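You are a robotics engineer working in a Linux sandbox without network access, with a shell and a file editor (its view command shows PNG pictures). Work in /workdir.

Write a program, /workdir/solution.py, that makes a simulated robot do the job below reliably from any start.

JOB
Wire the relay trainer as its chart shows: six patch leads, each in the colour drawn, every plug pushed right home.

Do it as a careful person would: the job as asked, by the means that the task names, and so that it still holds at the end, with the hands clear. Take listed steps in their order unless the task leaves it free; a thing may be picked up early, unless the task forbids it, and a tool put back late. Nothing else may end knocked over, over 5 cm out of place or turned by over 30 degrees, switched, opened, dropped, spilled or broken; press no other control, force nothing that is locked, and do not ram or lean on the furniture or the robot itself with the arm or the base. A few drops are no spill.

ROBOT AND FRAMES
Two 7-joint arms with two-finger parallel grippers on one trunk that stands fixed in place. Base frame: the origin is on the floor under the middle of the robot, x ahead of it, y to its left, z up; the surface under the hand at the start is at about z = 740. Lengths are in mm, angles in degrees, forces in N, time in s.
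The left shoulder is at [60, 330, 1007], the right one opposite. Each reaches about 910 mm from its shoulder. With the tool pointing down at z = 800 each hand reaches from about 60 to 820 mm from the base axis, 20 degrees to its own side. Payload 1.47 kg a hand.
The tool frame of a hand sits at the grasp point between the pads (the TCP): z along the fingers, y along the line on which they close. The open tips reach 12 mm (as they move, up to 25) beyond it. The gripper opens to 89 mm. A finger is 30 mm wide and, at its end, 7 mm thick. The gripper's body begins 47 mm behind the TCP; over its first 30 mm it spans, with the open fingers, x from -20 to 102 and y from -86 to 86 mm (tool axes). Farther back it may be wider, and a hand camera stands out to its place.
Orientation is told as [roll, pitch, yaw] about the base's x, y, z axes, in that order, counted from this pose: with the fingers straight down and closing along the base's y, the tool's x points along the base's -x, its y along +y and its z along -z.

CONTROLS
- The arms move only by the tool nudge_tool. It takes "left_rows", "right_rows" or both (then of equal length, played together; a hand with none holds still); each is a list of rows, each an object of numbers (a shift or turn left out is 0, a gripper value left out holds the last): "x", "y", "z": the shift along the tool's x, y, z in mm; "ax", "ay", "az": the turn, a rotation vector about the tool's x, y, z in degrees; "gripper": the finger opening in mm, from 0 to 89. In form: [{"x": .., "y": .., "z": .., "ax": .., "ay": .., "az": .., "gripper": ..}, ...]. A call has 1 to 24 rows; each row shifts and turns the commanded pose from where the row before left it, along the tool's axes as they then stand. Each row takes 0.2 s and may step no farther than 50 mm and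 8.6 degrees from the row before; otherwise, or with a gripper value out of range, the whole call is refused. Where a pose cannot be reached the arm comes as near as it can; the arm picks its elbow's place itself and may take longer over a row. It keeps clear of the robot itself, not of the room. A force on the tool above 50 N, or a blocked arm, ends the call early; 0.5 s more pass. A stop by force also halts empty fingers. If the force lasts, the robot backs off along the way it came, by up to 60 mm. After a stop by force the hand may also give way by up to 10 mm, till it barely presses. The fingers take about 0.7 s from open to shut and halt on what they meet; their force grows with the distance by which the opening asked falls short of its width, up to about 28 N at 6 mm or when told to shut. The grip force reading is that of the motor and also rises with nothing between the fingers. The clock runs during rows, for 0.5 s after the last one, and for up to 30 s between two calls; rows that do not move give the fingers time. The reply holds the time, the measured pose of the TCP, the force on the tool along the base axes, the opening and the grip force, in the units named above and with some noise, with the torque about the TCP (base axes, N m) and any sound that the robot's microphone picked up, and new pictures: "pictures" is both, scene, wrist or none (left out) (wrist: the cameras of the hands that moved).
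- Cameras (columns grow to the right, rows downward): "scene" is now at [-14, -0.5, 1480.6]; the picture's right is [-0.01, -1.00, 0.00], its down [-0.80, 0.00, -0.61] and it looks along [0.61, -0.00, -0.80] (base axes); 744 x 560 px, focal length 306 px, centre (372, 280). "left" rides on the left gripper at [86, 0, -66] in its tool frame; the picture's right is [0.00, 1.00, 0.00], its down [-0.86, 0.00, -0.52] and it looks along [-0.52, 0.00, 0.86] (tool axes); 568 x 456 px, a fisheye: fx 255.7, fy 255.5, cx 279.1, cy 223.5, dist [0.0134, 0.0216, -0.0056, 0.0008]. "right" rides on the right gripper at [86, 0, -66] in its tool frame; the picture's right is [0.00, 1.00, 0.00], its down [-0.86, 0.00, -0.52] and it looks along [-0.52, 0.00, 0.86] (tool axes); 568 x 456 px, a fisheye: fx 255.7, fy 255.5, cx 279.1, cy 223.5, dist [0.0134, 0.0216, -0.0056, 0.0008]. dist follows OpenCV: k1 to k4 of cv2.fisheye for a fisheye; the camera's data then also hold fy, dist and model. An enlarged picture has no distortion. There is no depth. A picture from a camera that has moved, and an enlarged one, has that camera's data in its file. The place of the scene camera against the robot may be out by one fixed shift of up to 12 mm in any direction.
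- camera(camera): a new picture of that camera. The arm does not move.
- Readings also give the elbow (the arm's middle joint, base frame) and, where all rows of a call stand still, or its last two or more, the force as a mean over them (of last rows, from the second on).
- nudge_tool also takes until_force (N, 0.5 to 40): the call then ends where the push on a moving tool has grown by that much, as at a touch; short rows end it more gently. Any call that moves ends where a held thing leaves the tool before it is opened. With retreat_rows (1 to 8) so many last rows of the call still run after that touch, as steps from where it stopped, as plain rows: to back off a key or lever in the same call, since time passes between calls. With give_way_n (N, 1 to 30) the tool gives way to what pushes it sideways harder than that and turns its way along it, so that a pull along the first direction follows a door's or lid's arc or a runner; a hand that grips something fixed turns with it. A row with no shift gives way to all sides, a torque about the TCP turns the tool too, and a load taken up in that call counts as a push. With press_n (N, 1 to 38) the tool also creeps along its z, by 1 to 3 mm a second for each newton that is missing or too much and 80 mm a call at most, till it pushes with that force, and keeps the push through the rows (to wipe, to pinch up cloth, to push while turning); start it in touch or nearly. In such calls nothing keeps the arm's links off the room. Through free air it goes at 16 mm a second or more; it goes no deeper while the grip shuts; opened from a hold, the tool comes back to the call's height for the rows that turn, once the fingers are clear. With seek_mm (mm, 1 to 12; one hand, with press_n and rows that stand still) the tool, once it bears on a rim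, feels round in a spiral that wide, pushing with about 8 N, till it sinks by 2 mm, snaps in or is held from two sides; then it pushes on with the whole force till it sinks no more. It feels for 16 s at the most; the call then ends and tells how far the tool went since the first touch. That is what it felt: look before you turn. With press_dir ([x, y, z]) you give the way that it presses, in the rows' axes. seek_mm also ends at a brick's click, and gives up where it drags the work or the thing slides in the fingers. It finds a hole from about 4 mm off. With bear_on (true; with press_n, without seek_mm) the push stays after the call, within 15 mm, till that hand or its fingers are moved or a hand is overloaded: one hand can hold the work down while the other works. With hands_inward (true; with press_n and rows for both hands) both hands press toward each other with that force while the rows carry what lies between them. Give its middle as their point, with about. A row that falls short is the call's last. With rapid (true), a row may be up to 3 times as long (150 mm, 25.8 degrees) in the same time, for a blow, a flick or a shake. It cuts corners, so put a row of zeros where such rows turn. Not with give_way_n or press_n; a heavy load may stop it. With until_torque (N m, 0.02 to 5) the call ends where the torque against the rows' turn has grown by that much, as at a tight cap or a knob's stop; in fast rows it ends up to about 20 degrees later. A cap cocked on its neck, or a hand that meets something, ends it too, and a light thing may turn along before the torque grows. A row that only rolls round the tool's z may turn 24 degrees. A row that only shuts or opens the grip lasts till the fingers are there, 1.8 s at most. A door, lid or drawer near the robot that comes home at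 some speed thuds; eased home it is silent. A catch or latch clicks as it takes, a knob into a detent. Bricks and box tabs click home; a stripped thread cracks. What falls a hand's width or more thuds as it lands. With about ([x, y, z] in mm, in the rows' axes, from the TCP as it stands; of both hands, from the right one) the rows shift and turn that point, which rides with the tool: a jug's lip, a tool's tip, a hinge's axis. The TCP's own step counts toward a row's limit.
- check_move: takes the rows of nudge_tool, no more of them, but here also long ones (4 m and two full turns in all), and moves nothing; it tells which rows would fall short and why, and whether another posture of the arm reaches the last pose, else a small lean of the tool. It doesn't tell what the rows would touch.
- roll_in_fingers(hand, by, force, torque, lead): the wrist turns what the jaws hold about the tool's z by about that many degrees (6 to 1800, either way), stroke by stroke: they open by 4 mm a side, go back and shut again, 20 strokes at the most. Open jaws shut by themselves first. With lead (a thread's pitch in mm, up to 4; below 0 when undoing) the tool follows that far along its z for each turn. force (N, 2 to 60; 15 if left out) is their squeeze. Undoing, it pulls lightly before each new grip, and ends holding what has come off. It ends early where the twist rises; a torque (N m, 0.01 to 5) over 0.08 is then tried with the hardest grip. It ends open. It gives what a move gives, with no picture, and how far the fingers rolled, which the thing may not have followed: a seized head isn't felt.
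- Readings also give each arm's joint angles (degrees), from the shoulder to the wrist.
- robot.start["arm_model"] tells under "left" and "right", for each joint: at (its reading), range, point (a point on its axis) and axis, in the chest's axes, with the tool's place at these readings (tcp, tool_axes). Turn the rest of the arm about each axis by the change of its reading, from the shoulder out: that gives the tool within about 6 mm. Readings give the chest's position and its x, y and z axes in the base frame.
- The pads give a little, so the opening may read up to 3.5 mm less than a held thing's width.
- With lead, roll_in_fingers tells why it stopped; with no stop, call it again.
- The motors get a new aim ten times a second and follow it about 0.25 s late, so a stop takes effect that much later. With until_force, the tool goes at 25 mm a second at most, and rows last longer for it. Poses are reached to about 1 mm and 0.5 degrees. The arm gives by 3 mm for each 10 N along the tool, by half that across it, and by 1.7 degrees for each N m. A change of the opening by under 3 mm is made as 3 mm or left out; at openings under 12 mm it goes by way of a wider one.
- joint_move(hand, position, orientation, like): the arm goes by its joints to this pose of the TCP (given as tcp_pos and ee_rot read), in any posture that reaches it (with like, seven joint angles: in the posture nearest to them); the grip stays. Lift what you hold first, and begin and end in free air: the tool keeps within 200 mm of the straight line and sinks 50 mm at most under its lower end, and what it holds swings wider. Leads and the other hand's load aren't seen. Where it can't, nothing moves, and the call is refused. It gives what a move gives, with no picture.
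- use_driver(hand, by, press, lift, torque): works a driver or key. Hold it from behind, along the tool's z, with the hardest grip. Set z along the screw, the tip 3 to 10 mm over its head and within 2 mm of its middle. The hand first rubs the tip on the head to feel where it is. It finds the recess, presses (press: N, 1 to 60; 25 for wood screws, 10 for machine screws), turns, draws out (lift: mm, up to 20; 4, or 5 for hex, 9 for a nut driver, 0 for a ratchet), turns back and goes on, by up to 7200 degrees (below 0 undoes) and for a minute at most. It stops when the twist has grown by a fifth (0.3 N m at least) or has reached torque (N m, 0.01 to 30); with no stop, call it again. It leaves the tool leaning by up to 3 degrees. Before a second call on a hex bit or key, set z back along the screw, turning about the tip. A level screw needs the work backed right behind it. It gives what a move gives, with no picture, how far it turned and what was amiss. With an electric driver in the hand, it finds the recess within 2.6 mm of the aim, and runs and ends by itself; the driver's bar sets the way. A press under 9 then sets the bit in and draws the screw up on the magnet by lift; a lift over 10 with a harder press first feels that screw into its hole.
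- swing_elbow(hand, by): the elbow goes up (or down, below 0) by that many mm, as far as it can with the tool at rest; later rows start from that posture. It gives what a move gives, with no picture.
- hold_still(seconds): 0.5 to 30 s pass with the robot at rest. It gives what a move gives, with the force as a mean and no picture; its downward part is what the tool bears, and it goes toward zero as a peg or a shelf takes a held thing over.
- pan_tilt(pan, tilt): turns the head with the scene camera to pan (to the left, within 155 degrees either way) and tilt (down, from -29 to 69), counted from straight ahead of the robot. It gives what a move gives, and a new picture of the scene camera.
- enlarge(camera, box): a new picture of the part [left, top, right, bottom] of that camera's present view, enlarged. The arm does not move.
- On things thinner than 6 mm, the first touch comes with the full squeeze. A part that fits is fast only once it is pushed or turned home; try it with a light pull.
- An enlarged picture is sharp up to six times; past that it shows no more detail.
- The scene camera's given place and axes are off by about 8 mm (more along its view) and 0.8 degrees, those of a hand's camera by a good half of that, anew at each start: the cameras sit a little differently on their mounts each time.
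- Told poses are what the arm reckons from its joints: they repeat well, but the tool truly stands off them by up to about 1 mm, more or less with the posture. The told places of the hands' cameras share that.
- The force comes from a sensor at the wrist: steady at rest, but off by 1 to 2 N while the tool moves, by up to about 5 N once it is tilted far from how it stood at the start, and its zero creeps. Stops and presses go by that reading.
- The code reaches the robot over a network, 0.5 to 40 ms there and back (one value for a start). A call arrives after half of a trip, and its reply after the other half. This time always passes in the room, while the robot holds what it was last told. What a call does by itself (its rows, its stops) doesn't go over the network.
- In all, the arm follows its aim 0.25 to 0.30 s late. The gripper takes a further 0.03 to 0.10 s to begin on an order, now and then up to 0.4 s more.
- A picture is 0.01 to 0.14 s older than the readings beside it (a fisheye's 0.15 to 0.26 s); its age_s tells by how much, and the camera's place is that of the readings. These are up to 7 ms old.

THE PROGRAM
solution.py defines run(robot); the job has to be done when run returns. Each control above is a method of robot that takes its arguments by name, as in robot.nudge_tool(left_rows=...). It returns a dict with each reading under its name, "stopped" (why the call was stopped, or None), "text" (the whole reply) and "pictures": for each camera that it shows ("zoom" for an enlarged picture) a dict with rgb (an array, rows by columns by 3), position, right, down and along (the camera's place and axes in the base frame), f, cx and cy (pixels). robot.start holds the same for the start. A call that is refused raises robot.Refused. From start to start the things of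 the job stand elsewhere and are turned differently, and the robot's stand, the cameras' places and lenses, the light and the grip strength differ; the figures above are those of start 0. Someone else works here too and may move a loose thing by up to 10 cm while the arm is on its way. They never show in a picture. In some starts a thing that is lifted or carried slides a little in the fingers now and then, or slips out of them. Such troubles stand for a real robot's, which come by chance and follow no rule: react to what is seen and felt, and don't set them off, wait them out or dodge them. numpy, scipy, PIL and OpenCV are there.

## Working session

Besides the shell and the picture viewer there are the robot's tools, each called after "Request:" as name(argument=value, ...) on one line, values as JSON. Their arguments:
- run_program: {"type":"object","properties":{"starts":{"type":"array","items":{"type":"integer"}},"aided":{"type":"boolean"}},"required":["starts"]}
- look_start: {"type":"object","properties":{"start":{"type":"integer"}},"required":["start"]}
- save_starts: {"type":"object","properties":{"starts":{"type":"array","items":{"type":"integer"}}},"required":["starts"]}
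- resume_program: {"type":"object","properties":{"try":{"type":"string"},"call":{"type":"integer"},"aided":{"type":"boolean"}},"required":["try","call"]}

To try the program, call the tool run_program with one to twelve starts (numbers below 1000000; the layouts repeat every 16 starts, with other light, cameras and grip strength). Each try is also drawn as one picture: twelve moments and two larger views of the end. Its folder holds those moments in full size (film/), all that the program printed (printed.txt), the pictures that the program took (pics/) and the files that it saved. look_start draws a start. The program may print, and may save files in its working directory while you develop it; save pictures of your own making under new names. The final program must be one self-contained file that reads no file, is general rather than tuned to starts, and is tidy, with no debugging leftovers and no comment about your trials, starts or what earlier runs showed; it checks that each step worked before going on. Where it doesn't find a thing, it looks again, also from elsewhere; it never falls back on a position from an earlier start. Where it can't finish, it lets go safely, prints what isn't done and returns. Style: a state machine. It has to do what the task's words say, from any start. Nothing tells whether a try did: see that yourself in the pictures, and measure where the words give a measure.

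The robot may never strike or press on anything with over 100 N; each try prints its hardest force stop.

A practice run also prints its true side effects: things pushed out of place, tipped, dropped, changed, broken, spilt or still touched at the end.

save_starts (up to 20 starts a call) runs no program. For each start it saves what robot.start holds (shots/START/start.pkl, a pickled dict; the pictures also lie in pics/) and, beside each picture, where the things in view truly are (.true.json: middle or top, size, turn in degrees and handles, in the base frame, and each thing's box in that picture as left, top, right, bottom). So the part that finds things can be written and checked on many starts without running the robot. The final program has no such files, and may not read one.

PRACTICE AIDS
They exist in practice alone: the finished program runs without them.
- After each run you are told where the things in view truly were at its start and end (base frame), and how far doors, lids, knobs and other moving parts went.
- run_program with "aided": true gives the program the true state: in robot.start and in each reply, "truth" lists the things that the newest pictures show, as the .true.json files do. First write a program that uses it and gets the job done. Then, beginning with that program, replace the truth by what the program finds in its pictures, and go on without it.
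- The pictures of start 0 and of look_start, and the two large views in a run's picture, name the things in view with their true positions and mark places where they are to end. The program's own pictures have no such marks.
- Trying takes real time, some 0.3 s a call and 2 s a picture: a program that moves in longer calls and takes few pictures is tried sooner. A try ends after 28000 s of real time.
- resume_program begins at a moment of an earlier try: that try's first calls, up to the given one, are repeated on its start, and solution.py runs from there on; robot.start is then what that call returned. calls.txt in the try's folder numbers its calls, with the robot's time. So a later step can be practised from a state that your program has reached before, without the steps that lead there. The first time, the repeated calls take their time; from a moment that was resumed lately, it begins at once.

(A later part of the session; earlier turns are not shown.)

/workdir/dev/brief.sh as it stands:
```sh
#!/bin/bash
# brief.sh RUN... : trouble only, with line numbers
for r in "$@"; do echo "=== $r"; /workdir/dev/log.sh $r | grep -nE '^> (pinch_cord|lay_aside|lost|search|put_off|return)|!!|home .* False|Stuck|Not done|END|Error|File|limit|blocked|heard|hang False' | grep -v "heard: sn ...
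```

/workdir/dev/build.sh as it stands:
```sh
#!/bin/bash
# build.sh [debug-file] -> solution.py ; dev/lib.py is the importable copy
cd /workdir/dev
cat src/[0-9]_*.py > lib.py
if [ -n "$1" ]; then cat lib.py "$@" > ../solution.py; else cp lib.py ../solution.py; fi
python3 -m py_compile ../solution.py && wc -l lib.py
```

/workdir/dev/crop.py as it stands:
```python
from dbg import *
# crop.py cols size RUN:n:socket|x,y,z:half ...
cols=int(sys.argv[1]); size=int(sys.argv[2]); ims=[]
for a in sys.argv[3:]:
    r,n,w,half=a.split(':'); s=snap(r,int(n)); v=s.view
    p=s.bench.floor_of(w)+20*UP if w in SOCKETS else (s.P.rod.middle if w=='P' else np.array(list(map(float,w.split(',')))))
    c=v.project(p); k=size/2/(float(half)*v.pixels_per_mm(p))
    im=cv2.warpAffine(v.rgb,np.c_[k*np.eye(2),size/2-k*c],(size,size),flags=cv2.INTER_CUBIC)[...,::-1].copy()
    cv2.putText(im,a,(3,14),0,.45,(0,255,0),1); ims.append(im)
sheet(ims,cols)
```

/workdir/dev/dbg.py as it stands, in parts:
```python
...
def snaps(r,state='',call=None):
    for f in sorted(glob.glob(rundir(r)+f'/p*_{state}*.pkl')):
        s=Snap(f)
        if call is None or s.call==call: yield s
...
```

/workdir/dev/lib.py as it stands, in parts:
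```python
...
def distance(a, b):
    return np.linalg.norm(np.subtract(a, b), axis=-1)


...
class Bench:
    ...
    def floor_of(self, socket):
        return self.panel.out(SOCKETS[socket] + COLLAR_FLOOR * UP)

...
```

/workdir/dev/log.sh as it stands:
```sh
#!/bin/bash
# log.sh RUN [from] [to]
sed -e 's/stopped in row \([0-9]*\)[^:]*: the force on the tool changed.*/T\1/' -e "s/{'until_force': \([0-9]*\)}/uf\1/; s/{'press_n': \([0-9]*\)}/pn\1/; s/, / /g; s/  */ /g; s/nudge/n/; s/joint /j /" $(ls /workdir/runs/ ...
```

View /workdir/runs/021_start17/film.png

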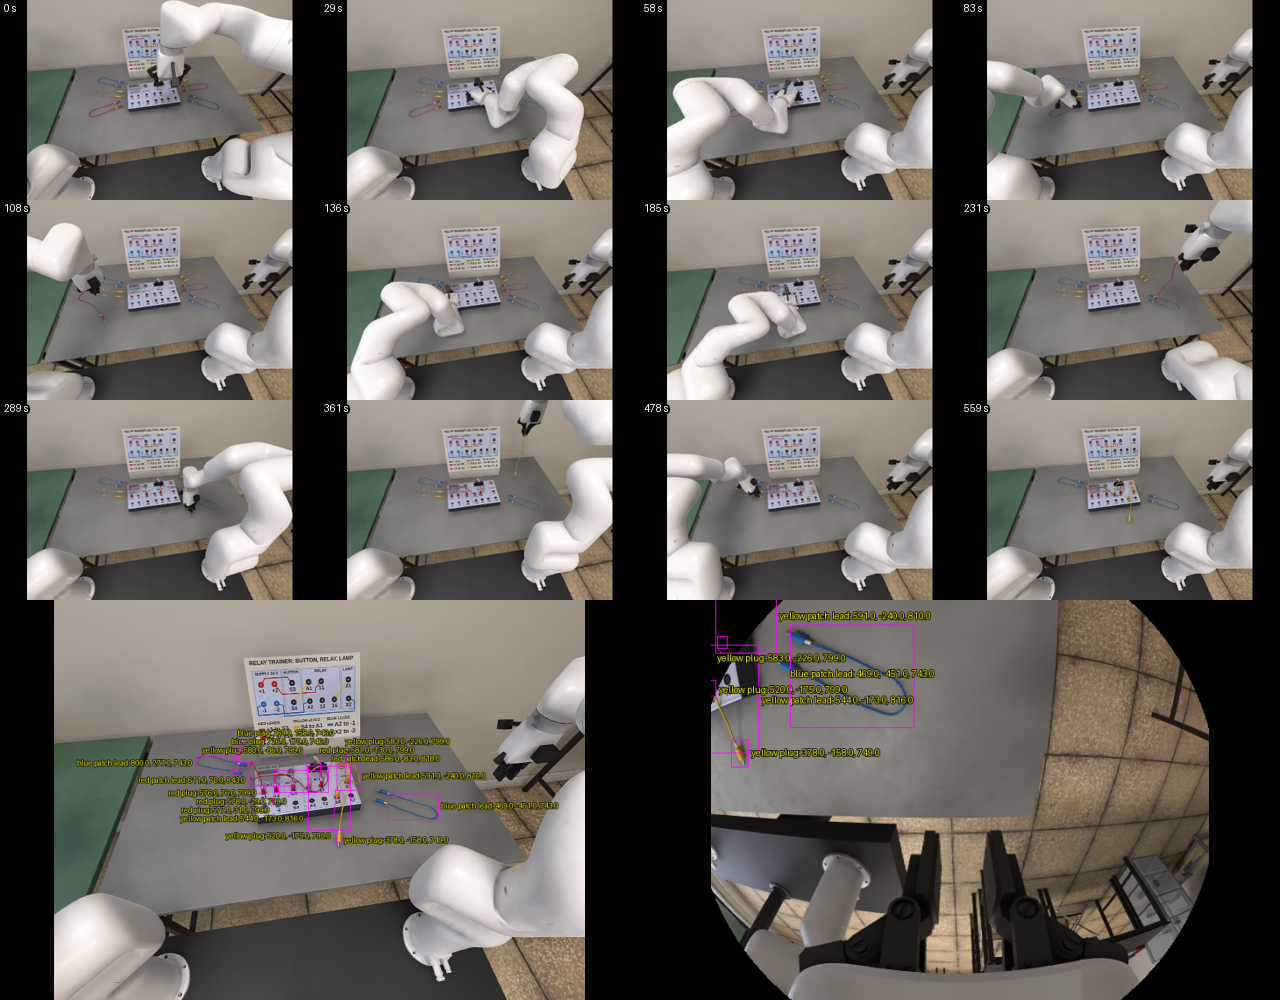

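```bash
cd /workdir/dev; rm -rf src_022; cp -r src src_022; ./build.sh debug.py
```

```text
2077 lib.py
```

Request:
run_program(starts=[33,34,35,37,38,40,41,43,45,46,57,36], aided=true)

```text
start 33: the program ran to its end; ended at 946 s after 540 calls; force stops 0; side effects: none; picture: runs/022_start33/film.png
truly, at the start (base frame, mm): red patch lead middle [517.0, 288.0, 743.0]; red plug middle [528.0, 165.0, 746.0], turned 56.0 degrees; red plug middle [574.0, 179.0, 746.0], turned 51.0 degrees; red patch lead middle [640.0, -442.0, 743.0]; red plug middle [614.0, -321.0, 746.0], turned 146.0 degrees; red plug middle [662.0, -320.0, 746.0], turned 24.0 degrees; yellow patch lead middle [679.0, 283.0, 743.0]; yellow plug middle [622.0, 174.0, 746.0], turned 126.0 degrees; yellow plug middle [668.0, 160.0, 746.0], turned 82.0 degrees; yellow patch lead middle [788.0, -456.0, 743.0]; yellow plug middle [717.0, -356.0, 746.0], turned -171.0 degrees; yellow plug middle [761.0, -336.0, 746.0], turned 52.0 degrees; blue patch lead middle [800.0, 277.0, 743.0]; blue plug middle [726.0, 179.0, 746.0], turned 2.0 degrees; blue plug middle [769.0, 158.0, 746.0], turned 89.0 degrees; blue patch lead middle [469.0, -451.0, 743.0]
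truly, at the end (base frame, mm): red patch lead middle [608.0, 68.0, 844.0]; red plug middle [576.0, 76.0, 799.0], turned -178.0 degrees; red plug middle [578.0, -29.0, 799.0], turned -83.0 degrees; red patch lead middle [559.0, -74.0, 813.0]; red plug middle [581.0, -130.0, 799.0], turned 2.0 degrees; red plug middle [577.0, 31.0, 799.0], turned -141.0 degrees; yellow patch lead middle [568.0, -120.0, 825.0]; yellow plug middle [580.0, -86.0, 799.0], turned 149.0 degrees; yellow plug middle [516.0, -31.0, 799.0], turned -160.0 degrees; yellow patch lead middle [591.0, -239.0, 810.0]; yellow plug middle [583.0, -226.0, 799.0], turned -13.0 degrees; yellow plug middle [520.0, -175.0, 799.0], turned -158.0 degrees; blue patch lead middle [557.0, 11.0, 859.0]; blue plug middle [514.0, 74.0, 799.0], turned -174.0 degrees; blue plug middle [518.0, -87.0, 799.0], turned -99.0 degrees; blue patch lead middle [510.0, -120.0, 819.0]
home 12 setbacks 0 []

start 34: the program ran to its end; ended at 910 s after 538 calls; force stops 0; side effects: none; picture: runs/022_start34/film.png
truly, at the start (base frame, mm): red patch lead middle [455.0, 220.0, 743.0]; red plug middle [450.0, 97.0, 746.0], turned 48.0 degrees; red plug middle [498.0, 105.0, 746.0], turned 44.0 degrees; red patch lead middle [635.0, -444.0, 743.0]; red plug middle [630.0, -321.0, 746.0], turned 139.0 degrees; red plug middle [678.0, -328.0, 746.0], turned 10.0 degrees; yellow patch lead middle [654.0, 303.0, 744.0]; yellow plug middle [612.0, 185.0, 746.0], turned 172.0 degrees; yellow plug middle [661.0, 181.0, 746.0], turned -4.0 degrees; yellow patch lead middle [708.0, -462.0, 743.0]; yellow plug middle [718.0, -339.0, 746.0], turned 143.0 degrees; yellow plug middle [764.0, -352.0, 746.0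], turned 12.0 degrees; blue patch lead middle [723.0, 322.0, 744.0]; blue plug middle [707.0, 200.0, 746.0], turned 177.0 degrees; blue plug middle [756.0, 203.0, 746.0], turned 5.0 degrees; blue patch lead middle [502.0, -475.0, 743.0]
truly, at the end (base frame, mm): red patch lead middle [717.0, 29.0, 842.0]; red plug middle [647.0, -41.0, 799.0], turned -155.0 degrees; red plug middle [653.0, 64.0, 799.0], turned -13.0 degrees; red patch lead middle [716.0, -55.0, 841.0]; red plug middle [642.0, -141.0, 799.0], turned 10.0 degrees; red plug middle [650.0, 19.0, 799.0], turned 21.0 degrees; yellow patch lead middle [624.0, -131.0, 825.0]; yellow plug middle [644.0, -98.0, 799.0], turned 139.0 degrees; yellow plug middle [585.0, -37.0, 799.0], turned -161.0 degrees; yellow patch lead middle [618.0, -145.0, 847.0]; yellow plug middle [637.0, -237.0, 799.0], turned 14.0 degrees; yellow plug middle [578.0, -182.0, 799.0], turned 27.0 degrees; blue patch lead middle [606.0, 28.0, 833.0]; blue plug middle [591.0, 67.0, 799.0], turned 178.0 degrees; blue plug middle [582.0, -94.0, 799.0], turned -101.0 degrees; blue patch lead middle [570.0, -128.0, 819.0]
home 12 setbacks 1 []

start 35: the program ran to its end; ended at 909 s after 528 calls; force stops 1, the hardest at 50 N; side effects: none; picture: runs/022_start35/film.png
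truly, at the start (base frame, mm): red patch lead middle [445.0, 242.0, 743.0]; red plug middle [410.0, 123.0, 746.0], turned 34.0 degrees; red plug middle [458.0, 119.0, 746.0], turned 30.0 degrees; red patch lead middle [679.0, -369.0, 743.0]; red plug middle [623.0, -259.0, 746.0], turned 46.0 degrees; red plug middle [669.0, -247.0, 746.0], turned 45.0 degrees; yellow patch lead middle [684.0, 385.0, 743.0]; yellow plug middle [643.0, 269.0, 746.0], turned 134.0 degrees; yellow plug middle [690.0, 262.0, 746.0], turned 91.0 degrees; yellow patch lead middle [743.0, -361.0, 744.0]; yellow plug middle [735.0, -253.0, 747.0], turned 166.0 degrees; yellow plug middle [776.0, -231.0, 747.0], turned 167.0 degrees; blue patch lead middle [787.0, 403.0, 743.0]; blue plug middle [771.0, 281.0, 746.0], turned 31.0 degrees; blue plug middle [819.0, 283.0, 746.0], turned 118.0 degrees; blue patch lead middle [562.0, -335.0, 743.0]
truly, at the end (base frame, mm): red patch lead middle [662.0, 122.0, 844.0]; red plug middle [597.0, 52.0, 799.0], turned -148.0 degrees; red plug middle [592.0, 157.0, 799.0], turned -23.0 degrees; red patch lead middle [669.0, 37.0, 845.0]; red plug middle [603.0, -48.0, 799.0], turned 25.0 degrees; red plug middle [594.0, 112.0, 799.0], turned -5.0 degrees; yellow patch lead middle [587.0, -40.0, 827.0]; yellow plug middle [600.0, -5.0, 799.0], turned 159.0 degrees; yellow plug middle [536.0, 49.0, 799.0], turned -156.0 degrees; yellow patch lead middle [629.0, -69.0, 853.0]; yellow plug middle [607.0, -144.0, 799.0], turned 18.0 degrees; yellow plug middle [543.0, -95.0, 799.0], turned 28.0 degrees; blue patch lead middle [541.0, 105.0, 816.0]; blue plug middle [530.0, 154.0, 799.0], turned -177.0 degrees; blue plug middle [538.0, -8.0, 799.0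], turned -66.0 degrees; blue patch lead middle [530.0, -42.0, 822.0]
home 12 setbacks 0 []

start 37: the program ran to its end; ended at 998 s after 585 calls; force stops 0; side effects: none; picture: runs/022_start37/film.png
truly, at the start (base frame, mm): red patch lead middle [568.0, 240.0, 743.0]; red plug middle [578.0, 117.0, 746.0], turned 55.0 degrees; red plug middle [624.0, 130.0, 746.0], turned 50.0 degrees; red patch lead middle [740.0, -523.0, 743.0]; red plug middle [678.0, -417.0, 746.0], turned 20.0 degrees; red plug middle [723.0, -400.0, 746.0], turned 17.0 degrees; yellow patch lead middle [679.0, 261.0, 743.0]; yellow plug middle [665.0, 138.0, 746.0], turned 147.0 degrees; yellow plug middle [713.0, 142.0, 746.0], turned 103.0 degrees; yellow patch lead middle [786.0, -519.0, 744.0]; yellow plug middle [827.0, -402.0, 746.0], turned 150.0 degrees; yellow plug middle [867.0, -428.0, 746.0], turned 150.0 degrees; blue patch lead middle [806.0, 238.0, 743.0]; blue plug middle [773.0, 120.0, 746.0], turned 24.0 degrees; blue plug middle [820.0, 116.0, 746.0], turned 110.0 degrees; blue patch lead middle [602.0, -546.0, 743.0]
truly, at the end (base frame, mm): red patch lead middle [691.0, -11.0, 835.0]; red plug middle [643.0, 8.0, 799.0], turned -169.0 degrees; red plug middle [655.0, -96.0, 799.0], turned -73.0 degrees; red patch lead middle [649.0, -73.0, 824.0]; red plug middle [648.0, -36.0, 799.0], turned 33.0 degrees; red plug middle [666.0, -196.0, 799.0], turned -49.0 degrees; yellow patch lead middle [648.0, -65.0, 836.0]; yellow plug middle [661.0, -152.0, 799.0], turned -165.0 degrees; yellow plug middle [593.0, -103.0, 799.0], turned 15.0 degrees; yellow patch lead middle [688.0, -223.0, 831.0]; yellow plug middle [676.0, -291.0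, 799.0], turned 15.0 degrees; yellow plug middle [609.0, -247.0, 799.0], turned -55.0 degrees; blue patch lead middle [638.0, -33.0, 829.0]; blue plug middle [581.0, 2.0, 799.0], turned -179.0 degrees; blue plug middle [599.0, -159.0, 799.0], turned -80.0 degrees; blue patch lead middle [656.0, -167.0, 850.0]
home 11 setbacks 1 ['Not done: the red lead from +1 to S3.']

start 38: the program ran to its end; ended at 895 s after 525 calls; force stops 0; side effects: none; picture: runs/022_start38/film.png
truly, at the start (base frame, mm): red patch lead middle [517.0, 256.0, 743.0]; red plug middle [517.0, 132.0, 746.0], turned 50.0 degrees; red plug middle [564.0, 141.0, 746.0], turned 46.0 degrees; red patch lead middle [638.0, -542.0, 743.0]; red plug middle [642.0, -419.0, 746.0], turned 131.0 degrees; red plug middle [689.0, -430.0, 746.0], turned 10.0 degrees; yellow patch lead middle [617.0, 275.0, 743.0]; yellow plug middle [606.0, 150.0, 746.0], turned 164.0 degrees; yellow plug middle [654.0, 157.0, 746.0], turned 21.0 degrees; yellow patch lead middle [761.0, -524.0, 743.0]; yellow plug middle [731.0, -405.0, 746.0], turned 168.0 degrees; yellow plug middle [778.0, -402.0, 746.0], turned 31.0 degrees; blue patch lead middle [705.0, 235.0, 743.0]; blue plug middle [737.0, 115.0, 746.0], turned 31.0 degrees; blue plug middle [778.0, 139.0, 746.0], turned 99.0 degrees; blue patch lead middle [518.0, -490.0, 743.0]
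truly, at the end (base frame, mm): red patch lead middle [733.0, -56.0, 838.0]; red plug middle [663.0, 12.0, 799.0], turned 153.0 degrees; red plug middle [660.0, -92.0, 799.0], turned -177.0 degrees; red patch lead middle [729.0, -105.0, 845.0]; red plug middle [658.0, -193.0, 799.0], turned 12.0 degrees; red plug middle [662.0, -33.0, 799.0], turned 26.0 degrees; yellow patch lead middle [645.0, -182.0, 826.0]; yellow plug middle [659.0, -149.0, 799.0], turned 147.0 degrees; yellow plug middle [598.0, -91.0, 799.0], turned -162.0 degrees; yellow patch lead middle [638.0, -217.0, 849.0]; yellow plug middle [656.0, -289.0, 799.0], turned 9.0 degrees; yellow plug middle [595.0, -236.0, 799.0], turned 16.0 degrees; blue patch lead middle [646.0, -60.0, 830.0]; blue plug middle [601.0, 14.0, 799.0], turned -177.0 degrees; blue plug middle [597.0, -148.0, 799.0], turned -115.0 degrees; blue patch lead middle [594.0, -131.0, 829.0]
home 12 setbacks 1 []

start 40: the program ran to its end; ended at 912 s after 528 calls; force stops 0; side effects: none; picture: runs/022_start40/film.png
truly, at the start (base frame, mm): red patch lead middle [595.0, 397.0, 743.0]; red plug middle [516.0, 301.0, 746.0], turned -20.0 degrees; red plug middle [560.0, 279.0, 747.0], turned -171.0 degrees; red patch lead middle [672.0, -375.0, 743.0]; red plug middle [626.0, -260.0, 746.0], turned 159.0 degrees; red plug middle [673.0, -251.0, 746.0], turned 29.0 degrees; yellow patch lead middle [630.0, 387.0, 743.0]; yellow plug middle [603.0, 271.0, 746.0], turned 6.0 degrees; yellow plug middle [654.0, 262.0, 746.0], turned 2.0 degrees; yellow patch lead middle [751.0, -401.0, 743.0]; yellow plug middle [740.0, -278.0, 746.0], turned 153.0 degrees; yellow plug middle [787.0, -283.0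, 746.0], turned 21.0 degrees; blue patch lead middle [744.0, 406.0, 743.0]; blue plug middle [727.0, 284.0, 746.0], turned 31.0 degrees; blue plug middle [774.0, 287.0, 746.0], turned 118.0 degrees; blue patch lead middle [545.0, -354.0, 743.0]
truly, at the end (base frame, mm): red patch lead middle [619.0, 153.0, 821.0]; red plug middle [600.0, 165.0, 799.0], turned -179.0 degrees; red plug middle [598.0, 60.0, 799.0], turned -35.0 degrees; red patch lead middle [668.0, 41.0, 845.0]; red plug middle [596.0, -41.0, 799.0], turned 22.0 degrees; red plug middle [599.0, 120.0, 799.0], turned 4.0 degrees; yellow patch lead middle [603.0, -18.0, 825.0]; yellow plug middle [597.0, 3.0, 799.0], turned -23.0 degrees; yellow plug middle [536.0, 61.0, 799.0], turned -156.0 degrees; yellow patch lead middle [602.0, -148.0, 810.0]; yellow plug middle [594.0, -137.0, 799.0], turned -2.0 degrees; yellow plug middle [533.0, -84.0, 799.0], turned -170.0 degrees; blue patch lead middle [554.0, 127.0, 834.0]; blue plug middle [538.0, 166.0, 799.0], turned -179.0 degrees; blue plug middle [535.0, 4.0, 799.0], turned -81.0 degrees; blue patch lead middle [526.0, -30.0, 820.0]
home 12 setbacks 1 []

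start 41: the program ran to its end; ended at 942 s after 548 calls; force stops 0; side effects: none; picture: runs/022_start41/film.png
truly, at the start (base frame, mm): red patch lead middle [549.0, 305.0, 743.0]; red plug middle [559.0, 182.0, 746.0], turned 55.0 degrees; red plug middle [605.0, 195.0, 746.0], turned 51.0 degrees; red patch lead middle [703.0, -448.0, 743.0]; red plug middle [678.0, -335.0, 746.0], turned 179.0 degrees; red plug middle [725.0, -320.0, 746.0], turned -179.0 degrees; yellow patch lead middle [741.0, 314.0, 743.0]; yellow plug middle [678.0, 208.0, 746.0], turned 123.0 degrees; yellow plug middle [723.0, 192.0, 746.0], turned 80.0 degrees; yellow patch lead middle [855.0, -421.0, 743.0]; yellow plug middle [784.0, -320.0, 746.0], turned -171.0 degrees; yellow plug middle [828.0, -301.0, 746.0], turned 52.0 degrees; blue patch lead middle [855.0, 291.0, 743.0]; blue plug middle [826.0, 171.0, 746.0], turned 26.0 degrees; blue plug middle [874.0, 169.0, 746.0], turned 113.0 degrees; blue patch lead middle [643.0, -476.0, 743.0]
truly, at the end (base frame, mm): red patch lead middle [660.0, 49.0, 818.0]; red plug middle [636.0, 66.0, 799.0], turned -177.0 degrees; red plug middle [646.0, -38.0, 799.0], turned -59.0 degrees; red patch lead middle [710.0, -41.0, 864.0]; red plug middle [641.0, 21.0, 799.0], turned -149.0 degrees; red plug middle [656.0, -139.0, 799.0], turned 10.0 degrees; yellow patch lead middle [649.0, -125.0, 824.0]; yellow plug middle [652.0, -95.0, 799.0], turned 156.0 degrees; yellow plug middle [585.0, -44.0, 799.0], turned -161.0 degrees; yellow patch lead middle [662.0, -194.0, 832.0]; yellow plug middle [665.0, -235.0, 799.0], turned 11.0 degrees; yellow plug middle [598.0, -188.0, 799.0], turned -148.0 degrees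; blue patch lead middle [588.0, 12.0, 815.0]; blue plug middle [575.0, 60.0, 799.0], turned -166.0 degrees; blue plug middle [590.0, -101.0, 799.0], turned -74.0 degrees; blue patch lead middle [593.0, -133.0, 838.0]
home 12 setbacks 1 []

start 43: the program ran to its end; ended at 924 s after 540 calls; force stops 0; side effects: none; picture: runs/022_start43/film.png
truly, at the start (base frame, mm): red patch lead middle [621.0, 227.0, 743.0]; red plug middle [560.0, 120.0, 746.0], turned 21.0 degrees; red plug middle [606.0, 105.0, 746.0], turned 17.0 degrees; red patch lead middle [721.0, -507.0, 743.0]; red plug middle [697.0, -385.0, 746.0], turned 144.0 degrees; red plug middle [745.0, -386.0, 746.0], turned 22.0 degrees; yellow patch lead middle [725.0, 232.0, 744.0]; yellow plug middle [666.0, 122.0, 746.0], turned 156.0 degrees; yellow plug middle [708.0, 112.0, 746.0], turned 162.0 degrees; yellow patch lead middle [823.0, -500.0, 743.0]; yellow plug middle [802.0, -378.0, 746.0], turned 164.0 degrees; yellow plug middle [850.0, -379.0, 746.0], turned 26.0 degrees; blue patch lead middle [786.0, 220.0, 743.0]; blue plug middle [753.0, 101.0, 746.0], turned -2.0 degrees; blue plug middle [802.0, 97.0, 746.0], turned 92.0 degrees; blue patch lead middle [551.0, -498.0, 743.0]
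truly, at the end (base frame, mm): red patch lead middle [699.0, -49.0, 838.0]; red plug middle [634.0, 6.0, 799.0], turned -180.0 degrees; red plug middle [641.0, -99.0, 799.0], turned -72.0 degrees; red patch lead middle [694.0, -114.0, 866.0]; red plug middle [637.0, -39.0, 799.0], turned 12.0 degrees; red plug middle [648.0, -200.0, 799.0], turned -48.0 degrees; yellow patch lead middle [602.0, -190.0, 823.0]; yellow plug middle [645.0, -156.0, 799.0], turned 150.0 degrees; yellow plug middle [579.0, -103.0, 799.0], turned -168.0 degrees; yellow patch lead middle [683.0, -227.0, 837.0]; yellow plug middle [655.0, -295.0, 799.0], turned 7.0 degrees; yellow plug middle [589.0, -248.0, 799.0], turned 23.0 degrees; blue patch lead middle [582.0, -47.0, 815.0]; blue plug middle [572.0, 1.0, 799.0], turned -169.0 degrees; blue plug middle [583.0, -160.0, 799.0], turned -71.0 degrees; blue patch lead middle [577.0, -147.0, 823.0]
home 12 setbacks 1 []

start 45: the program ran to its end; ended at 932 s after 542 calls; force stops 0; side effects: none; picture: runs/022_start45/film.png
truly, at the start (base frame, mm): red patch lead middle [627.0, 360.0, 743.0]; red plug middle [586.0, 243.0, 746.0], turned 31.0 degrees; red plug middle [634.0, 237.0, 746.0], turned 27.0 degrees; red patch lead middle [727.0, -454.0, 743.0]; red plug middle [677.0, -334.0, 746.0], turned 180.0 degrees; red plug middle [722.0, -339.0, 747.0], turned -53.0 degrees; yellow patch lead middle [719.0, 331.0, 743.0]; yellow plug middle [694.0, 210.0, 746.0], turned 173.0 degrees; yellow plug middle [740.0, 210.0, 747.0], turned -177.0 degrees; yellow patch lead middle [779.0, -417.0, 743.0]; yellow plug middle [771.0, -295.0, 746.0], turned 165.0 degrees; yellow plug middle [819.0, -300.0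, 746.0], turned 168.0 degrees; blue patch lead middle [771.0, 347.0, 743.0]; blue plug middle [782.0, 227.0, 746.0], turned 23.0 degrees; blue plug middle [829.0, 236.0, 746.0], turned 16.0 degrees; blue patch lead middle [589.0, -418.0, 743.0]
truly, at the end (base frame, mm): red patch lead middle [644.0, 92.0, 818.0]; red plug middle [620.0, 108.0, 799.0], turned -171.0 degrees; red plug middle [633.0, 4.0, 799.0], turned -67.0 degrees; red patch lead middle [703.0, 2.0, 849.0]; red plug middle [645.0, -96.0, 799.0], turned 19.0 degrees; red plug middle [625.0, 64.0, 799.0], turned 36.0 degrees; yellow patch lead middle [647.0, -73.0, 826.0]; yellow plug middle [640.0, -53.0, 799.0], turned 156.0 degrees; yellow plug middle [571.0, -4.0, 799.0], turned -77.0 degrees; yellow patch lead middle [650.0, -137.0, 835.0]; yellow plug middle [657.0, -191.0, 799.0], turned 18.0 degrees; yellow plug middle [589.0, -147.0, 799.0], turned -36.0 degrees; blue patch lead middle [620.0, 30.0, 857.0]; blue plug middle [558.0, 101.0, 799.0], turned 10.0 degrees; blue plug middle [578.0, -60.0, 799.0], turned -54.0 degrees; blue patch lead middle [579.0, -90.0, 831.0]
home 12 setbacks 3 []

start 46: the program ran to its end; ended at 1145 s after 671 calls; force stops 0; side effects: none; picture: runs/022_start46/film.png
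truly, at the start (base frame, mm): red patch lead middle [574.0, 221.0, 743.0]; red plug middle [516.0, 112.0, 746.0], turned 23.0 degrees; red plug middle [562.0, 98.0, 746.0], turned 18.0 degrees; red patch lead middle [698.0, -549.0, 745.0]; red plug middle [637.0, -449.0, 746.0], turned -165.0 degrees; red plug middle [680.0, -422.0, 747.0], turned 13.0 degrees; yellow patch lead middle [662.0, 256.0, 743.0]; yellow plug middle [644.0, 134.0, 746.0], turned 146.0 degrees; yellow plug middle [692.0, 137.0, 746.0], turned 102.0 degrees; yellow patch lead middle [738.0, -552.0, 743.0]; yellow plug middle [746.0, -427.0, 746.0], turned 168.0 degrees; yellow plug middle [790.0, -444.0, 746.0], turned -7.0 degrees; blue patch lead middle [756.0, 241.0, 743.0]; blue plug middle [726.0, 122.0, 746.0], turned 25.0 degrees; blue plug middle [773.0, 119.0, 746.0], turned 112.0 degrees; blue patch lead middle [562.0, -507.0, 743.0]
truly, at the end (base frame, mm): red patch lead middle [636.0, -13.0, 831.0]; red plug middle [590.0, 4.0, 799.0], turned 172.0 degrees; red plug middle [585.0, -101.0, 799.0], turned -70.0 degrees; red patch lead middle [582.0, -83.0, 822.0]; red plug middle [588.0, -41.0, 799.0], turned 10.0 degrees; red plug middle [580.0, -202.0, 799.0], turned -72.0 degrees; yellow patch lead middle [579.0, -71.0, 831.0]; yellow plug middle [582.0, -158.0, 799.0], turned -167.0 degrees; yellow plug middle [523.0, -98.0, 799.0], turned 3.0 degrees; yellow patch lead middle [579.0, -316.0, 808.0]; yellow plug middle [576.0, -298.0, 799.0], turned -19.0 degrees; yellow plug middle [516.0, -243.0, 799.0], turned -164.0 degrees; blue patch lead middle [576.0, -41.0, 830.0]; blue plug middle [528.0, 7.0, 799.0], turned 179.0 degrees; blue plug middle [520.0, -155.0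, 799.0], turned -100.0 degrees; blue patch lead middle [565.0, -174.0, 849.0]
home 10 setbacks 0 ['Not done: the red lead from +1 to S3.']

start 57: the program ran to its end; ended at 946 s after 555 calls; force stops 0; side effects: none; picture: runs/022_start57/film.png
truly, at the start (base frame, mm): red patch lead middle [549.0, 305.0, 743.0]; red plug middle [559.0, 182.0, 746.0], turned 55.0 degrees; red plug middle [605.0, 195.0, 746.0], turned 51.0 degrees; red patch lead middle [703.0, -448.0, 743.0]; red plug middle [678.0, -335.0, 746.0], turned 179.0 degrees; red plug middle [725.0, -320.0, 746.0], turned -179.0 degrees; yellow patch lead middle [741.0, 314.0, 743.0]; yellow plug middle [678.0, 208.0, 746.0], turned 123.0 degrees; yellow plug middle [723.0, 192.0, 746.0], turned 80.0 degrees; yellow patch lead middle [855.0, -421.0, 743.0]; yellow plug middle [784.0, -320.0, 746.0], turned -171.0 degrees; yellow plug middle [828.0, -301.0, 746.0], turned 52.0 degrees; blue patch lead middle [855.0, 291.0, 743.0]; blue plug middle [826.0, 171.0, 746.0], turned 26.0 degrees; blue plug middle [874.0, 169.0, 746.0], turned 113.0 degrees; blue patch lead middle [643.0, -476.0, 743.0]
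truly, at the end (base frame, mm): red patch lead middle [669.0, 62.0, 842.0]; red plug middle [636.0, 66.0, 799.0], turned -171.0 degrees; red plug middle [646.0, -38.0, 799.0], turned -87.0 degrees; red patch lead middle [711.0, -42.0, 861.0]; red plug middle [641.0, 21.0, 799.0], turned -147.0 degrees; red plug middle [656.0, -139.0, 799.0], turned 11.0 degrees; yellow patch lead middle [636.0, -132.0, 827.0]; yellow plug middle [652.0, -95.0, 799.0], turned 148.0 degrees; yellow plug middle [585.0, -44.0, 799.0], turned -161.0 degrees; yellow patch lead middle [682.0, -202.0, 830.0]; yellow plug middle [665.0, -235.0, 799.0], turned 4.0 degrees; yellow plug middle [598.0, -189.0, 799.0], turned -173.0 degrees; blue patch lead middle [588.0, 11.0, 815.0]; blue plug middle [575.0, 60.0, 799.0], turned -168.0 degrees; blue plug middle [590.0, -101.0, 799.0], turned -81.0 degrees; blue patch lead middle [624.0, -115.0, 854.0]
home 12 setbacks 1 []

start 36: the program ran to its end; ended at 930 s after 539 calls; force stops 0; side effects: none; picture: runs/022_start36/film.png
truly, at the start (base frame, mm): red patch lead middle [423.0, 270.0, 743.0]; red plug middle [479.0, 160.0, 746.0], turned 78.0 degrees; red plug middle [516.0, 190.0, 746.0], turned 73.0 degrees; red patch lead middle [650.0, -464.0, 743.0]; red plug middle [626.0, -343.0, 746.0], turned 144.0 degrees; red plug middle [674.0, -343.0, 746.0], turned 23.0 degrees; yellow patch lead middle [639.0, 285.0, 743.0]; yellow plug middle [644.0, 158.0, 746.0], turned -178.0 degrees; yellow plug middle [687.0, 176.0, 746.0], turned -176.0 degrees; yellow patch lead middle [744.0, -459.0, 743.0]; yellow plug middle [716.0, -339.0, 746.0], turned 167.0 degrees; yellow plug middle [764.0, -337.0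, 746.0], turned 30.0 degrees; blue patch lead middle [706.0, 309.0, 743.0]; blue plug middle [733.0, 190.0, 746.0], turned 27.0 degrees; blue plug middle [776.0, 207.0, 746.0], turned 69.0 degrees; blue patch lead middle [479.0, -445.0, 743.0]
truly, at the end (base frame, mm): red patch lead middle [629.0, 51.0, 821.0]; red plug middle [609.0, 55.0, 799.0], turned -146.0 degrees; red plug middle [627.0, -48.0, 799.0], turned -34.0 degrees; red patch lead middle [685.0, -54.0, 840.0]; red plug middle [617.0, 11.0, 799.0], turned 23.0 degrees; red plug middle [644.0, -148.0, 799.0], turned -38.0 degrees; yellow patch lead middle [632.0, -137.0, 825.0]; yellow plug middle [637.0, -104.0, 799.0], turned 153.0 degrees; yellow plug middle [566.0, -59.0, 799.0], turned -145.0 degrees; yellow patch lead middle [646.0, -195.0, 850.0]; yellow plug middle [661.0, -242.0, 799.0], turned 24.0 degrees; yellow plug middle [591.0, -202.0, 799.0], turned -27.0 degrees; blue patch lead middle [573.0, 7.0, 828.0]; blue plug middle [548.0, 45.0, 799.0], turned -169.0 degrees; blue plug middle [576.0, -115.0, 799.0], turned -74.0 degrees; blue patch lead middle [631.0, -122.0, 851.0]
home 12 setbacks 0 []
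```

```bash
cd /workdir/dev; cat e29.py; ./brief.sh $(cd ../runs; ls -d 022_start*)
```

```text
from fake import *
def hist(r,sock):
    last=None
    for s in snaps(r):
        if s.bench.panel is None: continue
        f=s.bench.floor_of(sock)
        T=[t for t in s.T if t['name'].endswith('plug') and distance(t['centre'][:2],f[:2])<8 and t['centre'][2]<830]
        if T:
            key=(T[0]['centre'],T[0].get('tilt'),T[0].get('turn'))
            if key!=last: print(r,sock,os.path.basename(s.f),T[0])
            last=key
hist('020_start17','A1')
for r in [f'018_start{k}' for k in range(12)]+[f'020_start{k}' for k in (12,13,14,15,16,17,18,19,24,25,26,27)]:
    s=list(snaps(r,'inspect'))[-1]
    out=[]
    for p in s.bench.plugs:
        if p.socket:
            f=s.bench.floor_of(p.socket); T=[t for t in s.T if t['name'].endswith('plug') and distance(t['centre'][:2],f[:2])<8]
            if not T or T[0]['centre'][2]!=799: out.append((p.socket,T and (T[0]['centre'][2],T[0].get('tilt'))))
    print(r,len(s.T),out)
=== 022_start33
644:END calls 540 sim 945.6 real 1658
=== 022_start34
423: !! setback 0 a blue plug does not lie still
643:END calls 538 sim 910.1 real 1709
=== 022_start35
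61: #76 n r t124 [576.8 41.9 810.6] F[-0.5 -0.3 0.8] w12.7 d14.1 pn15 stopped in row 6 (right hand): the force on the to
631:END calls 528 sim 908.5 real 1600
=== 022_start36
642:END calls 539 sim 929.9 real 1732
=== 022_start37
277: #250 n l t423 [653.2 -154.2 835.8] F[-3.6 2.8 2.4] w5.9 pn38 stopped in row 6 (left hand): the arm was blocked; the
332: !! setback 0 a yellow plug does not lie still
644:> return_to_plug 
664: home +1 False bias [ 0.6 -0. 0. ]
681:> return_to_plug 
701: home +1 False bias [ 0.6 -0. 0. ]
719:Not done: the red lead from +1 to S3.
720:END calls 585 sim 997.6 real 1930
=== 022_start38
261: #234 n l t402 [651.2 -144.8 835.2] F[-2.4 2.1 2.9] w6.1 pn38 stopped in row 6 (left hand): the arm was blocked; the
340: !! setback 0 the plug or the trainer does not keep its place
632:END calls 525 sim 895.0 real 1579
=== 022_start40
220: !! setback 0 a yellow plug does not lie still
634:END calls 528 sim 911.8 real 1678
=== 022_start41
335:> lay_aside ('yellow' 'X1' 'mid[ 783. -320.9 746.2] az115 el-3')
341: !! setback 0 a yellow plug cannot be taken well
656:END calls 548 sim 942.0 real 1666
=== 022_start43
250: !! setback 0 the plug or the trainer does not keep its place
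273: #244 n l t414 [636.4 -153.1 835.1] F[-2.6 1.4 1.1] w6.0 pn38 stopped in row 6 (left hand): the arm was blocked; the
648:END calls 540 sim 923.5 real 1675
=== 022_start45
324: !! setback 0 a yellow plug does not lie still
426: !! setback 0 a blue plug does not lie still
456: !! setback 1 the plug or the trainer does not keep its place
652:END calls 542 sim 932.3 real 1623
=== 022_start46
658:> return_to_plug 
695:> return_to_plug 
716:> return_to_plug 
736: home +1 False bias [0.7 0.5 0. ]
753:> return_to_plug 
774:> return_to_plug 
811:> return_to_plug 
849:Not done: the red lead from +1 to S3.
850:END calls 671 sim 1145.2 real 2401
=== 022_start57
273: #248 n l t420 [642.0 -90.9 835.6] F[-2.5 2.2 1.2] w6.1 pn38 stopped in row 6 (left hand): the arm was blocked; the 
341:> lay_aside ('yellow' 'X1' 'mid[ 782.1 -320.5 745.6] az115 el-2')
347: !! setback 0 a yellow plug cannot be taken well
663:END calls 555 sim 946.1 real 1689
```

```bash
cd /workdir/dev; W=170 ./log.sh 022_start37 626 720 | grep -v " n [lr] .*w2[34]"; echo; W=170 ./log.sh 022_start46 640 716 | grep -v " n [lr] .*w2[34]"
```

```text
 home -2 True bias [ 0.6 -0. 0. ]
> choose 
> inspect 
 #534 j r t909 [436.7 -339.7 952.3] F[-0.1 0.1 -0.3] w24.1 [-4 -39 4 170 6 11 -16] 3 
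 #535 j r t911 [379.7 -600.4 1000.3] F[0.1 0.0 -0.3] w24.1 [-38 -11 -2 123 0 68 -40] 2 
 standing red [644. 6.9 769.5] [6.79 0.41 0.47]
 standing red [655.6 -97.6 769.5] [-1.53 0.47 0.62]
 standing red [649. -37.8 769.5] [-1.42 0.49 0.4]
 standing red [ 666.7 -197.8 769.5] [-1.23 0.57 0.94]
 standing yellow [ 661.9 -154.2 769.5] [-1.36 0.6 0.59]
 standing yellow [ 594. -104.4 769.5] [-1.51 0.64 0.92]
 standing yellow [ 677.3 -293.3 769.5] [-1.27 0.57 0.95]
 standing yellow [ 610. -248.4 769.5] [-1.4 0.62 0.92]
 standing blue [ 600.3 -161.1 769.5] [-1.51 0.57 0.92]
 standing blue [582.4 0. 769.5] [-1.51 0.63 0.91]
 standing blue [ 615.7 -300.1 769.5] [-1.61 0.69 0.93]
 standing blue [587.4 -44.7 769.5] [-1.81 0.55 0.91]
> return_to_plug 
 #538 j r t915 [464.9 -301.9 960.4] F[0.0 -0.3 -0.2] w24.1 [3 -32 5 164 32 8 -31] 1 
 #539 j r t917 [549.9 -4.6 919.1] F[0.0 0.0 -0.1] w24.1 [54 32 0 127 56 -57 -19] 0 
> seat_plug 
 #546 n r t928 [632.5 5.6 842.9] F[-1.2 -0.2 2.5] w7.3 
 #547 n r t930 [632.8 5.4 841.7] F[-0.5 -0.2 11.2] w7.3 pn12 
 #548 n r t932 [633.0 5.5 839.9] F[-1.7 -0.7 21.4] w7.3 pn22 
 #549 n r t934 [633.2 5.6 838.7] F[0.1 -0.5 29.3] w7.3 pn30 
 #550 n r t936 [634.6 6.0 836.7] F[2.5 0.9 36.1] w7.3 pn38 
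 #551 n r t938 [633.1 5.5 837.4] F[2.9 1.8 24.8] w7.3 pn24 
 #552 n r t940 [633.9 5.8 836.7] F[0.6 0.6 30.4] w7.3 pn30 
 #553 n r t942 [634.8 6.1 835.9] F[2.4 1.2 37.4] w7.3 pn38 
 #554 n r t943 [633.8 6.3 836.9] F[1.1 0.4 16.7] w6.7 pn16 
 #555 n r t945 [633.2 6.3 838.6] F[1.1 0.6 3.0] w6.7 pn2 
 home +1 False bias [ 0.6 -0. 0. ]
> choose 
> inspect 
 #558 j r t952 [463.3 -299.9 958.6] F[0.1 -0.2 -0.1] w24.1 [2 -32 8 164 38 8 -36] 0 
 #559 j r t955 [381.1 -598.8 1000.3] F[0.1 0.0 -0.1] w24.1 [-39 -11 -1 123 0 68 -40] 2 
 standing red [643.9 6.9 769.5] [-3.16 0.41 0.53]
 standing red [655.5 -97.6 769.5] [-1.25 0.51 0.62]
 standing red [648.9 -37.8 769.5] [-1.02 0.41 0.82]
 standing red [ 666.7 -197.8 769.5] [-1.28 0.58 0.94]
 standing yellow [ 661.8 -154.2 769.5] [-1.31 0.55 0.94]
 standing yellow [ 593.9 -104.4 769.5] [-1.46 0.62 0.92]
 standing yellow [ 677.3 -293.3 769.5] [-0.96 0.61 0.95]
 standing yellow [ 609.9 -248.4 769.5] [-1.48 0.65 0.92]
 standing blue [ 600.2 -161.1 769.5] [-1.1 0.59 0.92]
 standing blue [582.2 0. 769.5] [-1.3 0.65 0.91]
 standing blue [ 615.7 -300.1 769.5] [-1.59 0.69 0.93]
 standing blue [587.2 -44.7 769.5] [-1.63 0.54 0.91]
> return_to_plug 
 #562 j r t959 [466.1 -301.1 960.2] F[0.0 0.0 0.0] w24.1 [3 -31 5 164 33 8 -32] 0 
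 #563 j r t961 [550.3 -3.3 918.9] F[0.0 -0.2 0.1] w24.1 [54 32 0 126 57 -57 -19] 0 
> seat_plug 
 #570 n r t972 [632.2 6.0 842.8] F[-0.7 0.9 -0.1] w6.4 
 #571 n r t973 [633.1 5.8 841.7] F[-1.0 0.0 11.8] w6.4 pn12 
 #572 n r t975 [634.0 6.1 838.5] F[-0.7 -0.2 20.7] w6.7 pn22 
 #573 n r t977 [634.7 6.5 836.0] F[-0.5 0.2 29.5] w6.7 pn30 
 #574 n r t978 [634.8 7.0 835.1] F[0.3 -0.1 37.7] w7.6 pn38 
 #575 n r t981 [634.2 6.8 835.9] F[4.4 3.1 23.6] w7.6 pn24 
 #576 n r t983 [634.3 6.9 835.8] F[0.6 -0.1 30.4] w7.6 pn30 
 #577 n r t985 [634.5 7.0 835.4] F[0.2 0.0 37.7] w8.1 pn38 
 #578 n r t986 [634.1 7.2 836.0] F[1.8 0.7 16.1] w7.6 pn16 
 #579 n r t988 [632.8 6.8 839.2] F[0.9 -0.2 3.9] w6.7 pn2 
 home +1 False bias [ 0.6 -0. 0. ]
> choose 
> inspect 
 #582 j r t995 [463.6 -299.8 957.1] F[-0.2 0.2 -0.2] w23.5 [3 -31 7 165 38 7 -35] 2 
 #583 j r t998 [380.1 -599.2 999.2] F[-0.2 0.1 -0.3] w23.5 [-39 -11 -1 123 0 68 -40] 1 
 standing red [643.9 7. 769.5] [-3.44 0.41 0.62]
 standing red [655.6 -97.5 769.5] [-1.35 0.5 0.7]
 standing red [648.9 -37.7 769.5] [-1.11 0.36 0.77]
 standing red [ 666.8 -197.6 769.5] [-1.32 0.57 0.94]
 standing yellow [ 661.9 -154.1 769.5] [-1.4 0.54 0.93]
 standing yellow [ 594. -104.3 769.5] [-1.55 0.61 0.92]
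 standing yellow [ 677.4 -293.2 769.5] [-1.03 0.6 0.95]
 standing yellow [ 610. -248.3 769.5] [-1.46 0.69 0.92]
 standing blue [ 600.3 -161. 769.5] [-1.2 0.59 0.92]
 standing blue [582.3 0.1 769.5] [-1.33 0.65 0.91]
 standing blue [ 615.8 -300. 769.5] [-1.71 0.71 0.93]
 standing blue [587.3 -44.6 769.5] [-1.85 0.61 0.91]
> finish 
Not done: the red lead from +1 to S3.
END calls 585 sim 997.6 real 1930

 home X2 True bias [ 0.4 -0.7 0. ]
> choose 
> inspect 
 #551 j r t928 [411.3 -342.6 928.9] F[-1.0 1.2 -1.2] w23.9 [18 -26 10 165 101 -24 -50] 1 
 #552 j r t930 [401.1 -428.5 952.8] F[-0.6 1.3 -1.0] w23.9 [-21 -43 3 168 29 26 -25] 0 
 #553 j r t933 [379.9 -599.2 999.4] F[0.2 0.7 -0.1] w23.9 [-40 -11 0 123 0 68 -40] 1 
 standing red [590.7 2.5 769.1] [5.84 0.4 0.49]
 standing red [ 585.9 -102.5 769.1] [5.8 0.47 0.5]
 standing red [588.6 -42.5 769.1] [-1.01 0.55 0.64]
 standing red [ 581.2 -203.2 769.1] [-0.95 0.62 0.92]
 standing yellow [ 583.2 -159.4 769.1] [-1.08 0.66 0.86]
 standing yellow [523.9 -99.6 769.1] [-1.22 0.61 0.91]
 standing yellow [ 517.3 -244.4 769.1] [-0.95 0.63 0.92]
 standing yellow [ 576.8 -299.2 769.1] [-1.06 0.63 0.62]
 standing blue [528.8 5.4 769.1] [-1.22 0.62 0.92]
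 standing blue [ 521.3 -156.6 769.1] [-1.2 0.57 0.91]
 standing blue [ 514.9 -296.3 769.1] [-1.47 0.61 0.92]
 standing blue [526.7 -39.6 769.1] [-1.19 0.53 0.91]
> return_to_plug 
 #556 j l t936 [438.7 301.8 959.0] F[0.0 -0.3 0.7] w23.9 [-1 -39 10 168 45 13 -39] 1 
 #557 j l t938 [496.8 5.3 919.1] F[-0.4 -0.4 1.4] w23.9 [61 31 1 130 67 -62 -20] 0 
> seat_plug 
 #564 n l t949 [580.3 2.3 843.5] F[-2.8 0.4 2.3] w5.2 
 #565 n l t951 [580.1 2.7 842.5] F[-2.2 -0.7 11.4] w5.2 pn12 
 #566 n l t952 [580.0 2.7 841.3] F[-1.8 0.5 22.7] w5.7 pn22 
 #567 n l t954 [579.8 2.8 839.9] F[-0.1 -1.0 29.6] w5.7 pn30 
 #568 n l t956 [581.0 3.1 837.2] F[0.8 -0.5 36.7] w6.1 pn38 
 #569 n l t958 [580.3 3.3 837.3] F[3.9 -2.9 22.8] w6.1 pn24 
 #570 n l t960 [580.7 3.2 837.1] F[1.6 -1.5 28.5] w6.1 pn30 
 #571 n l t962 [581.0 3.4 836.6] F[0.8 -0.9 36.7] w6.1 pn38 
 #572 n l t964 [580.7 3.5 837.0] F[2.1 -1.6 15.8] w6.1 pn16 
 #573 n l t965 [580.3 3.4 837.8] F[1.3 -0.5 3.3] w6.1 pn2 
 home +1 True bias [0.7 0.5 0. ]
> choose 
> inspect 
 #576 j l t973 [437.2 305.4 959.6] F[-0.3 -0.8 0.9] w23.9 [-1 -40 9 168 40 14 -37] 0 
 #577 j l t975 [379.1 601.4 999.8] F[-0.1 -0.5 0.2] w23.9 [-38 -11 -2 123 0 68 -40] 2 
 standing red [590.8 2.7 769.1] [-1.24 0.52 0.52]
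 standing red [ 585.9 -102.3 769.1] [-0.75 0.49 0.39]
 standing red [588.7 -42.2 769.1] [3.75 0.42 0.79]
 standing red [ 581.3 -203. 769.1] [-1.01 0.59 0.92]
 standing yellow [ 583.3 -159.2 769.1] [-1.18 0.64 0.92]
 standing yellow [524. -99.4 769.1] [-1.22 0.63 0.9]
 standing yellow [ 517.4 -244.2 769.1] [-1.06 0.65 0.91]
 standing yellow [ 576.9 -299. 769.1] [-1.15 0.57 0.61]
 standing blue [528.8 5.6 769.1] [-1.71 0.63 0.89]
 standing blue [ 521.4 -156.4 769.1] [-0.96 0.53 0.91]
 standing blue [ 515. -296.1 769.1] [-1.5 0.55 0.92]
 standing blue [526.8 -39.4 769.1] [-1.35 0.55 0.9]
> return_to_plug 
 #580 j r t978 [436.2 -348.5 959.2] F[-0.9 1.4 -1.0] w23.9 [-6 -40 5 167 35 17 -34] 1 
 #581 j r t981 [491.7 -97.8 919.7] F[-1.9 1.1 -1.9] w23.9 [54 24 2 144 63 -65 -12] 0 
> choose 
> inspect 
 #586 j r t993 [431.9 -347.5 965.1] F[-0.4 1.7 -1.4] w23.9 [-8 -42 7 167 38 19 -38] 0 
 #587 j r t996 [380.8 -599.2 999.7] F[0.5 0.9 0.0] w23.9 [-38 -11 -2 123 0 68 -40] 2 
 standing red [590.7 2.6 769.1] [5.76 0.41 0.56]
 standing red [ 585.9 -102.4 769.1] [-0.51 0.52 0.73]
 standing red [588.7 -42.4 769.1] [5.81 0.48 0.77]
 standing red [ 581.3 -203.1 769.1] [-1.03 0.59 0.92]
 standing yellow [ 583.3 -159.3 769.1] [-1.14 0.68 0.92]
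 standing yellow [524. -99.5 769.1] [-0.77 0.62 0.91]
 standing yellow [ 517.3 -244.3 769.1] [-1.01 0.64 0.92]
 standing yellow [ 576.9 -299.1 769.1] [-1.37 0.65 0.58]
 standing blue [528.8 5.4 769.1] [-1.42 0.59 0.91]
 standing blue [ 521.4 -156.5 769.1] [-0.96 0.54 0.91]
 standing blue [ 514.9 -296.2 769.1] [-1.99 0.54 0.92]
 standing blue [526.7 -39.5 769.1] [0.15 0.55 0.93]
> return_to_plug 
```

```bash
cd /workdir/dev; sed -i "s/^RUNS=.*/RUNS=[f'018_start{k}' for k in range(12)]+[f'020_start{k}' for k in (12,13,14,15,16,17,18,19,24,25,26,27)]\nR22=sorted(os.path.basename(d) for d in glob.glob('\/workdir\/runs\/022_start*'))/" dbg.py; cat > e38.py <<'EOF'
from fake import *
for r in sorted(os.path.basename(d) for d in glob.glob(f'/workdir/runs/{sys.argv[1]}_start*')):
    s=list(snaps(r,'inspect'))[-1]
    out=[]
    for p in s.bench.plugs:
        if p.socket:
            f=s.bench.floor_of(p.socket); T=[t for t in s.T if t['name'].endswith('plug') and distance(t['centre'][:2],f[:2])<8]
            if not T or T[0]['centre'][2]!=799: out.append((p.socket,T and (T[0]['centre'][2],T[0].get('tilt'))))
    print(r,len(s.T),[t['name'] for t in s.T][-3:],out)
EOF
python e38.py 022; ls ../runs/022_start37/*inspect* ../runs/022_start46/*inspect*; ls ../runs/022_start37 | grep -v pkl
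```

```text
022_start33 16 ['blue plug', 'blue plug', 'blue patch lead'] [('X2', []), ('-2', [])]
022_start34 16 ['blue plug', 'blue plug', 'blue patch lead'] [('X2', []), ('-2', [])]
022_start35 16 ['blue plug', 'blue plug', 'blue patch lead'] [('-2', []), ('X2', [])]
022_start36 16 ['blue plug', 'blue plug', 'blue patch lead'] [('X2', []), ('-2', [])]
022_start37 16 ['blue plug', 'blue plug', 'blue patch lead'] [('X2', []), ('-2', [])]
022_start38 16 ['blue plug', 'blue plug', 'blue patch lead'] [('-2', []), ('X2', [])]
022_start40 16 ['blue plug', 'blue plug', 'blue patch lead'] [('X2', []), ('-2', [])]
022_start41 16 ['blue plug', 'blue plug', 'blue patch lead'] [('X2', []), ('-2', [])]
022_start43 16 ['blue plug', 'blue plug', 'blue patch lead'] [('-2', []), ('X2', [])]
022_start45 16 ['blue plug', 'blue plug', 'blue patch lead'] [('X2', []), ('-2', [])]
022_start46 16 ['blue plug', 'blue plug', 'blue patch lead'] [('X2', []), ('-2', [])]
022_start57 16 ['blue plug', 'blue plug', 'blue patch lead'] [('X2', []), ('-2', [])]
../runs/022_start37/p536_inspect.pkl
../runs/022_start37/p537_inspect.pkl
../runs/022_start37/p560_inspect.pkl
../runs/022_start37/p561_inspect.pkl
../runs/022_start37/p584_inspect.pkl
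../runs/022_start37/p585_inspect.pkl
../runs/022_start46/p554_inspect.pkl
../runs/022_start46/p555_inspect.pkl
../runs/022_start46/p578_inspect.pkl
../runs/022_start46/p579_inspect.pkl
../runs/022_start46/p588_inspect.pkl
../runs/022_start46/p589_inspect.pkl
../runs/022_start46/p612_inspect.pkl
../runs/022_start46/p613_inspect.pkl
../runs/022_start46/p622_inspect.pkl
../runs/022_start46/p623_inspect.pkl
../runs/022_start46/p646_inspect.pkl
../runs/022_start46/p647_inspect.pkl
../runs/022_start46/p670_inspect.pkl
../runs/022_start46/p671_inspect.pkl
calls.txt
film
film.png
log.txt
pics
printed.txt
solution.py
```

```bash
cd /workdir/dev; python crop.py 3 500 022_start37:537:+2:75 022_start46:555:+2:75 022_start46:589:+2:75
```

```text
(no output)
```

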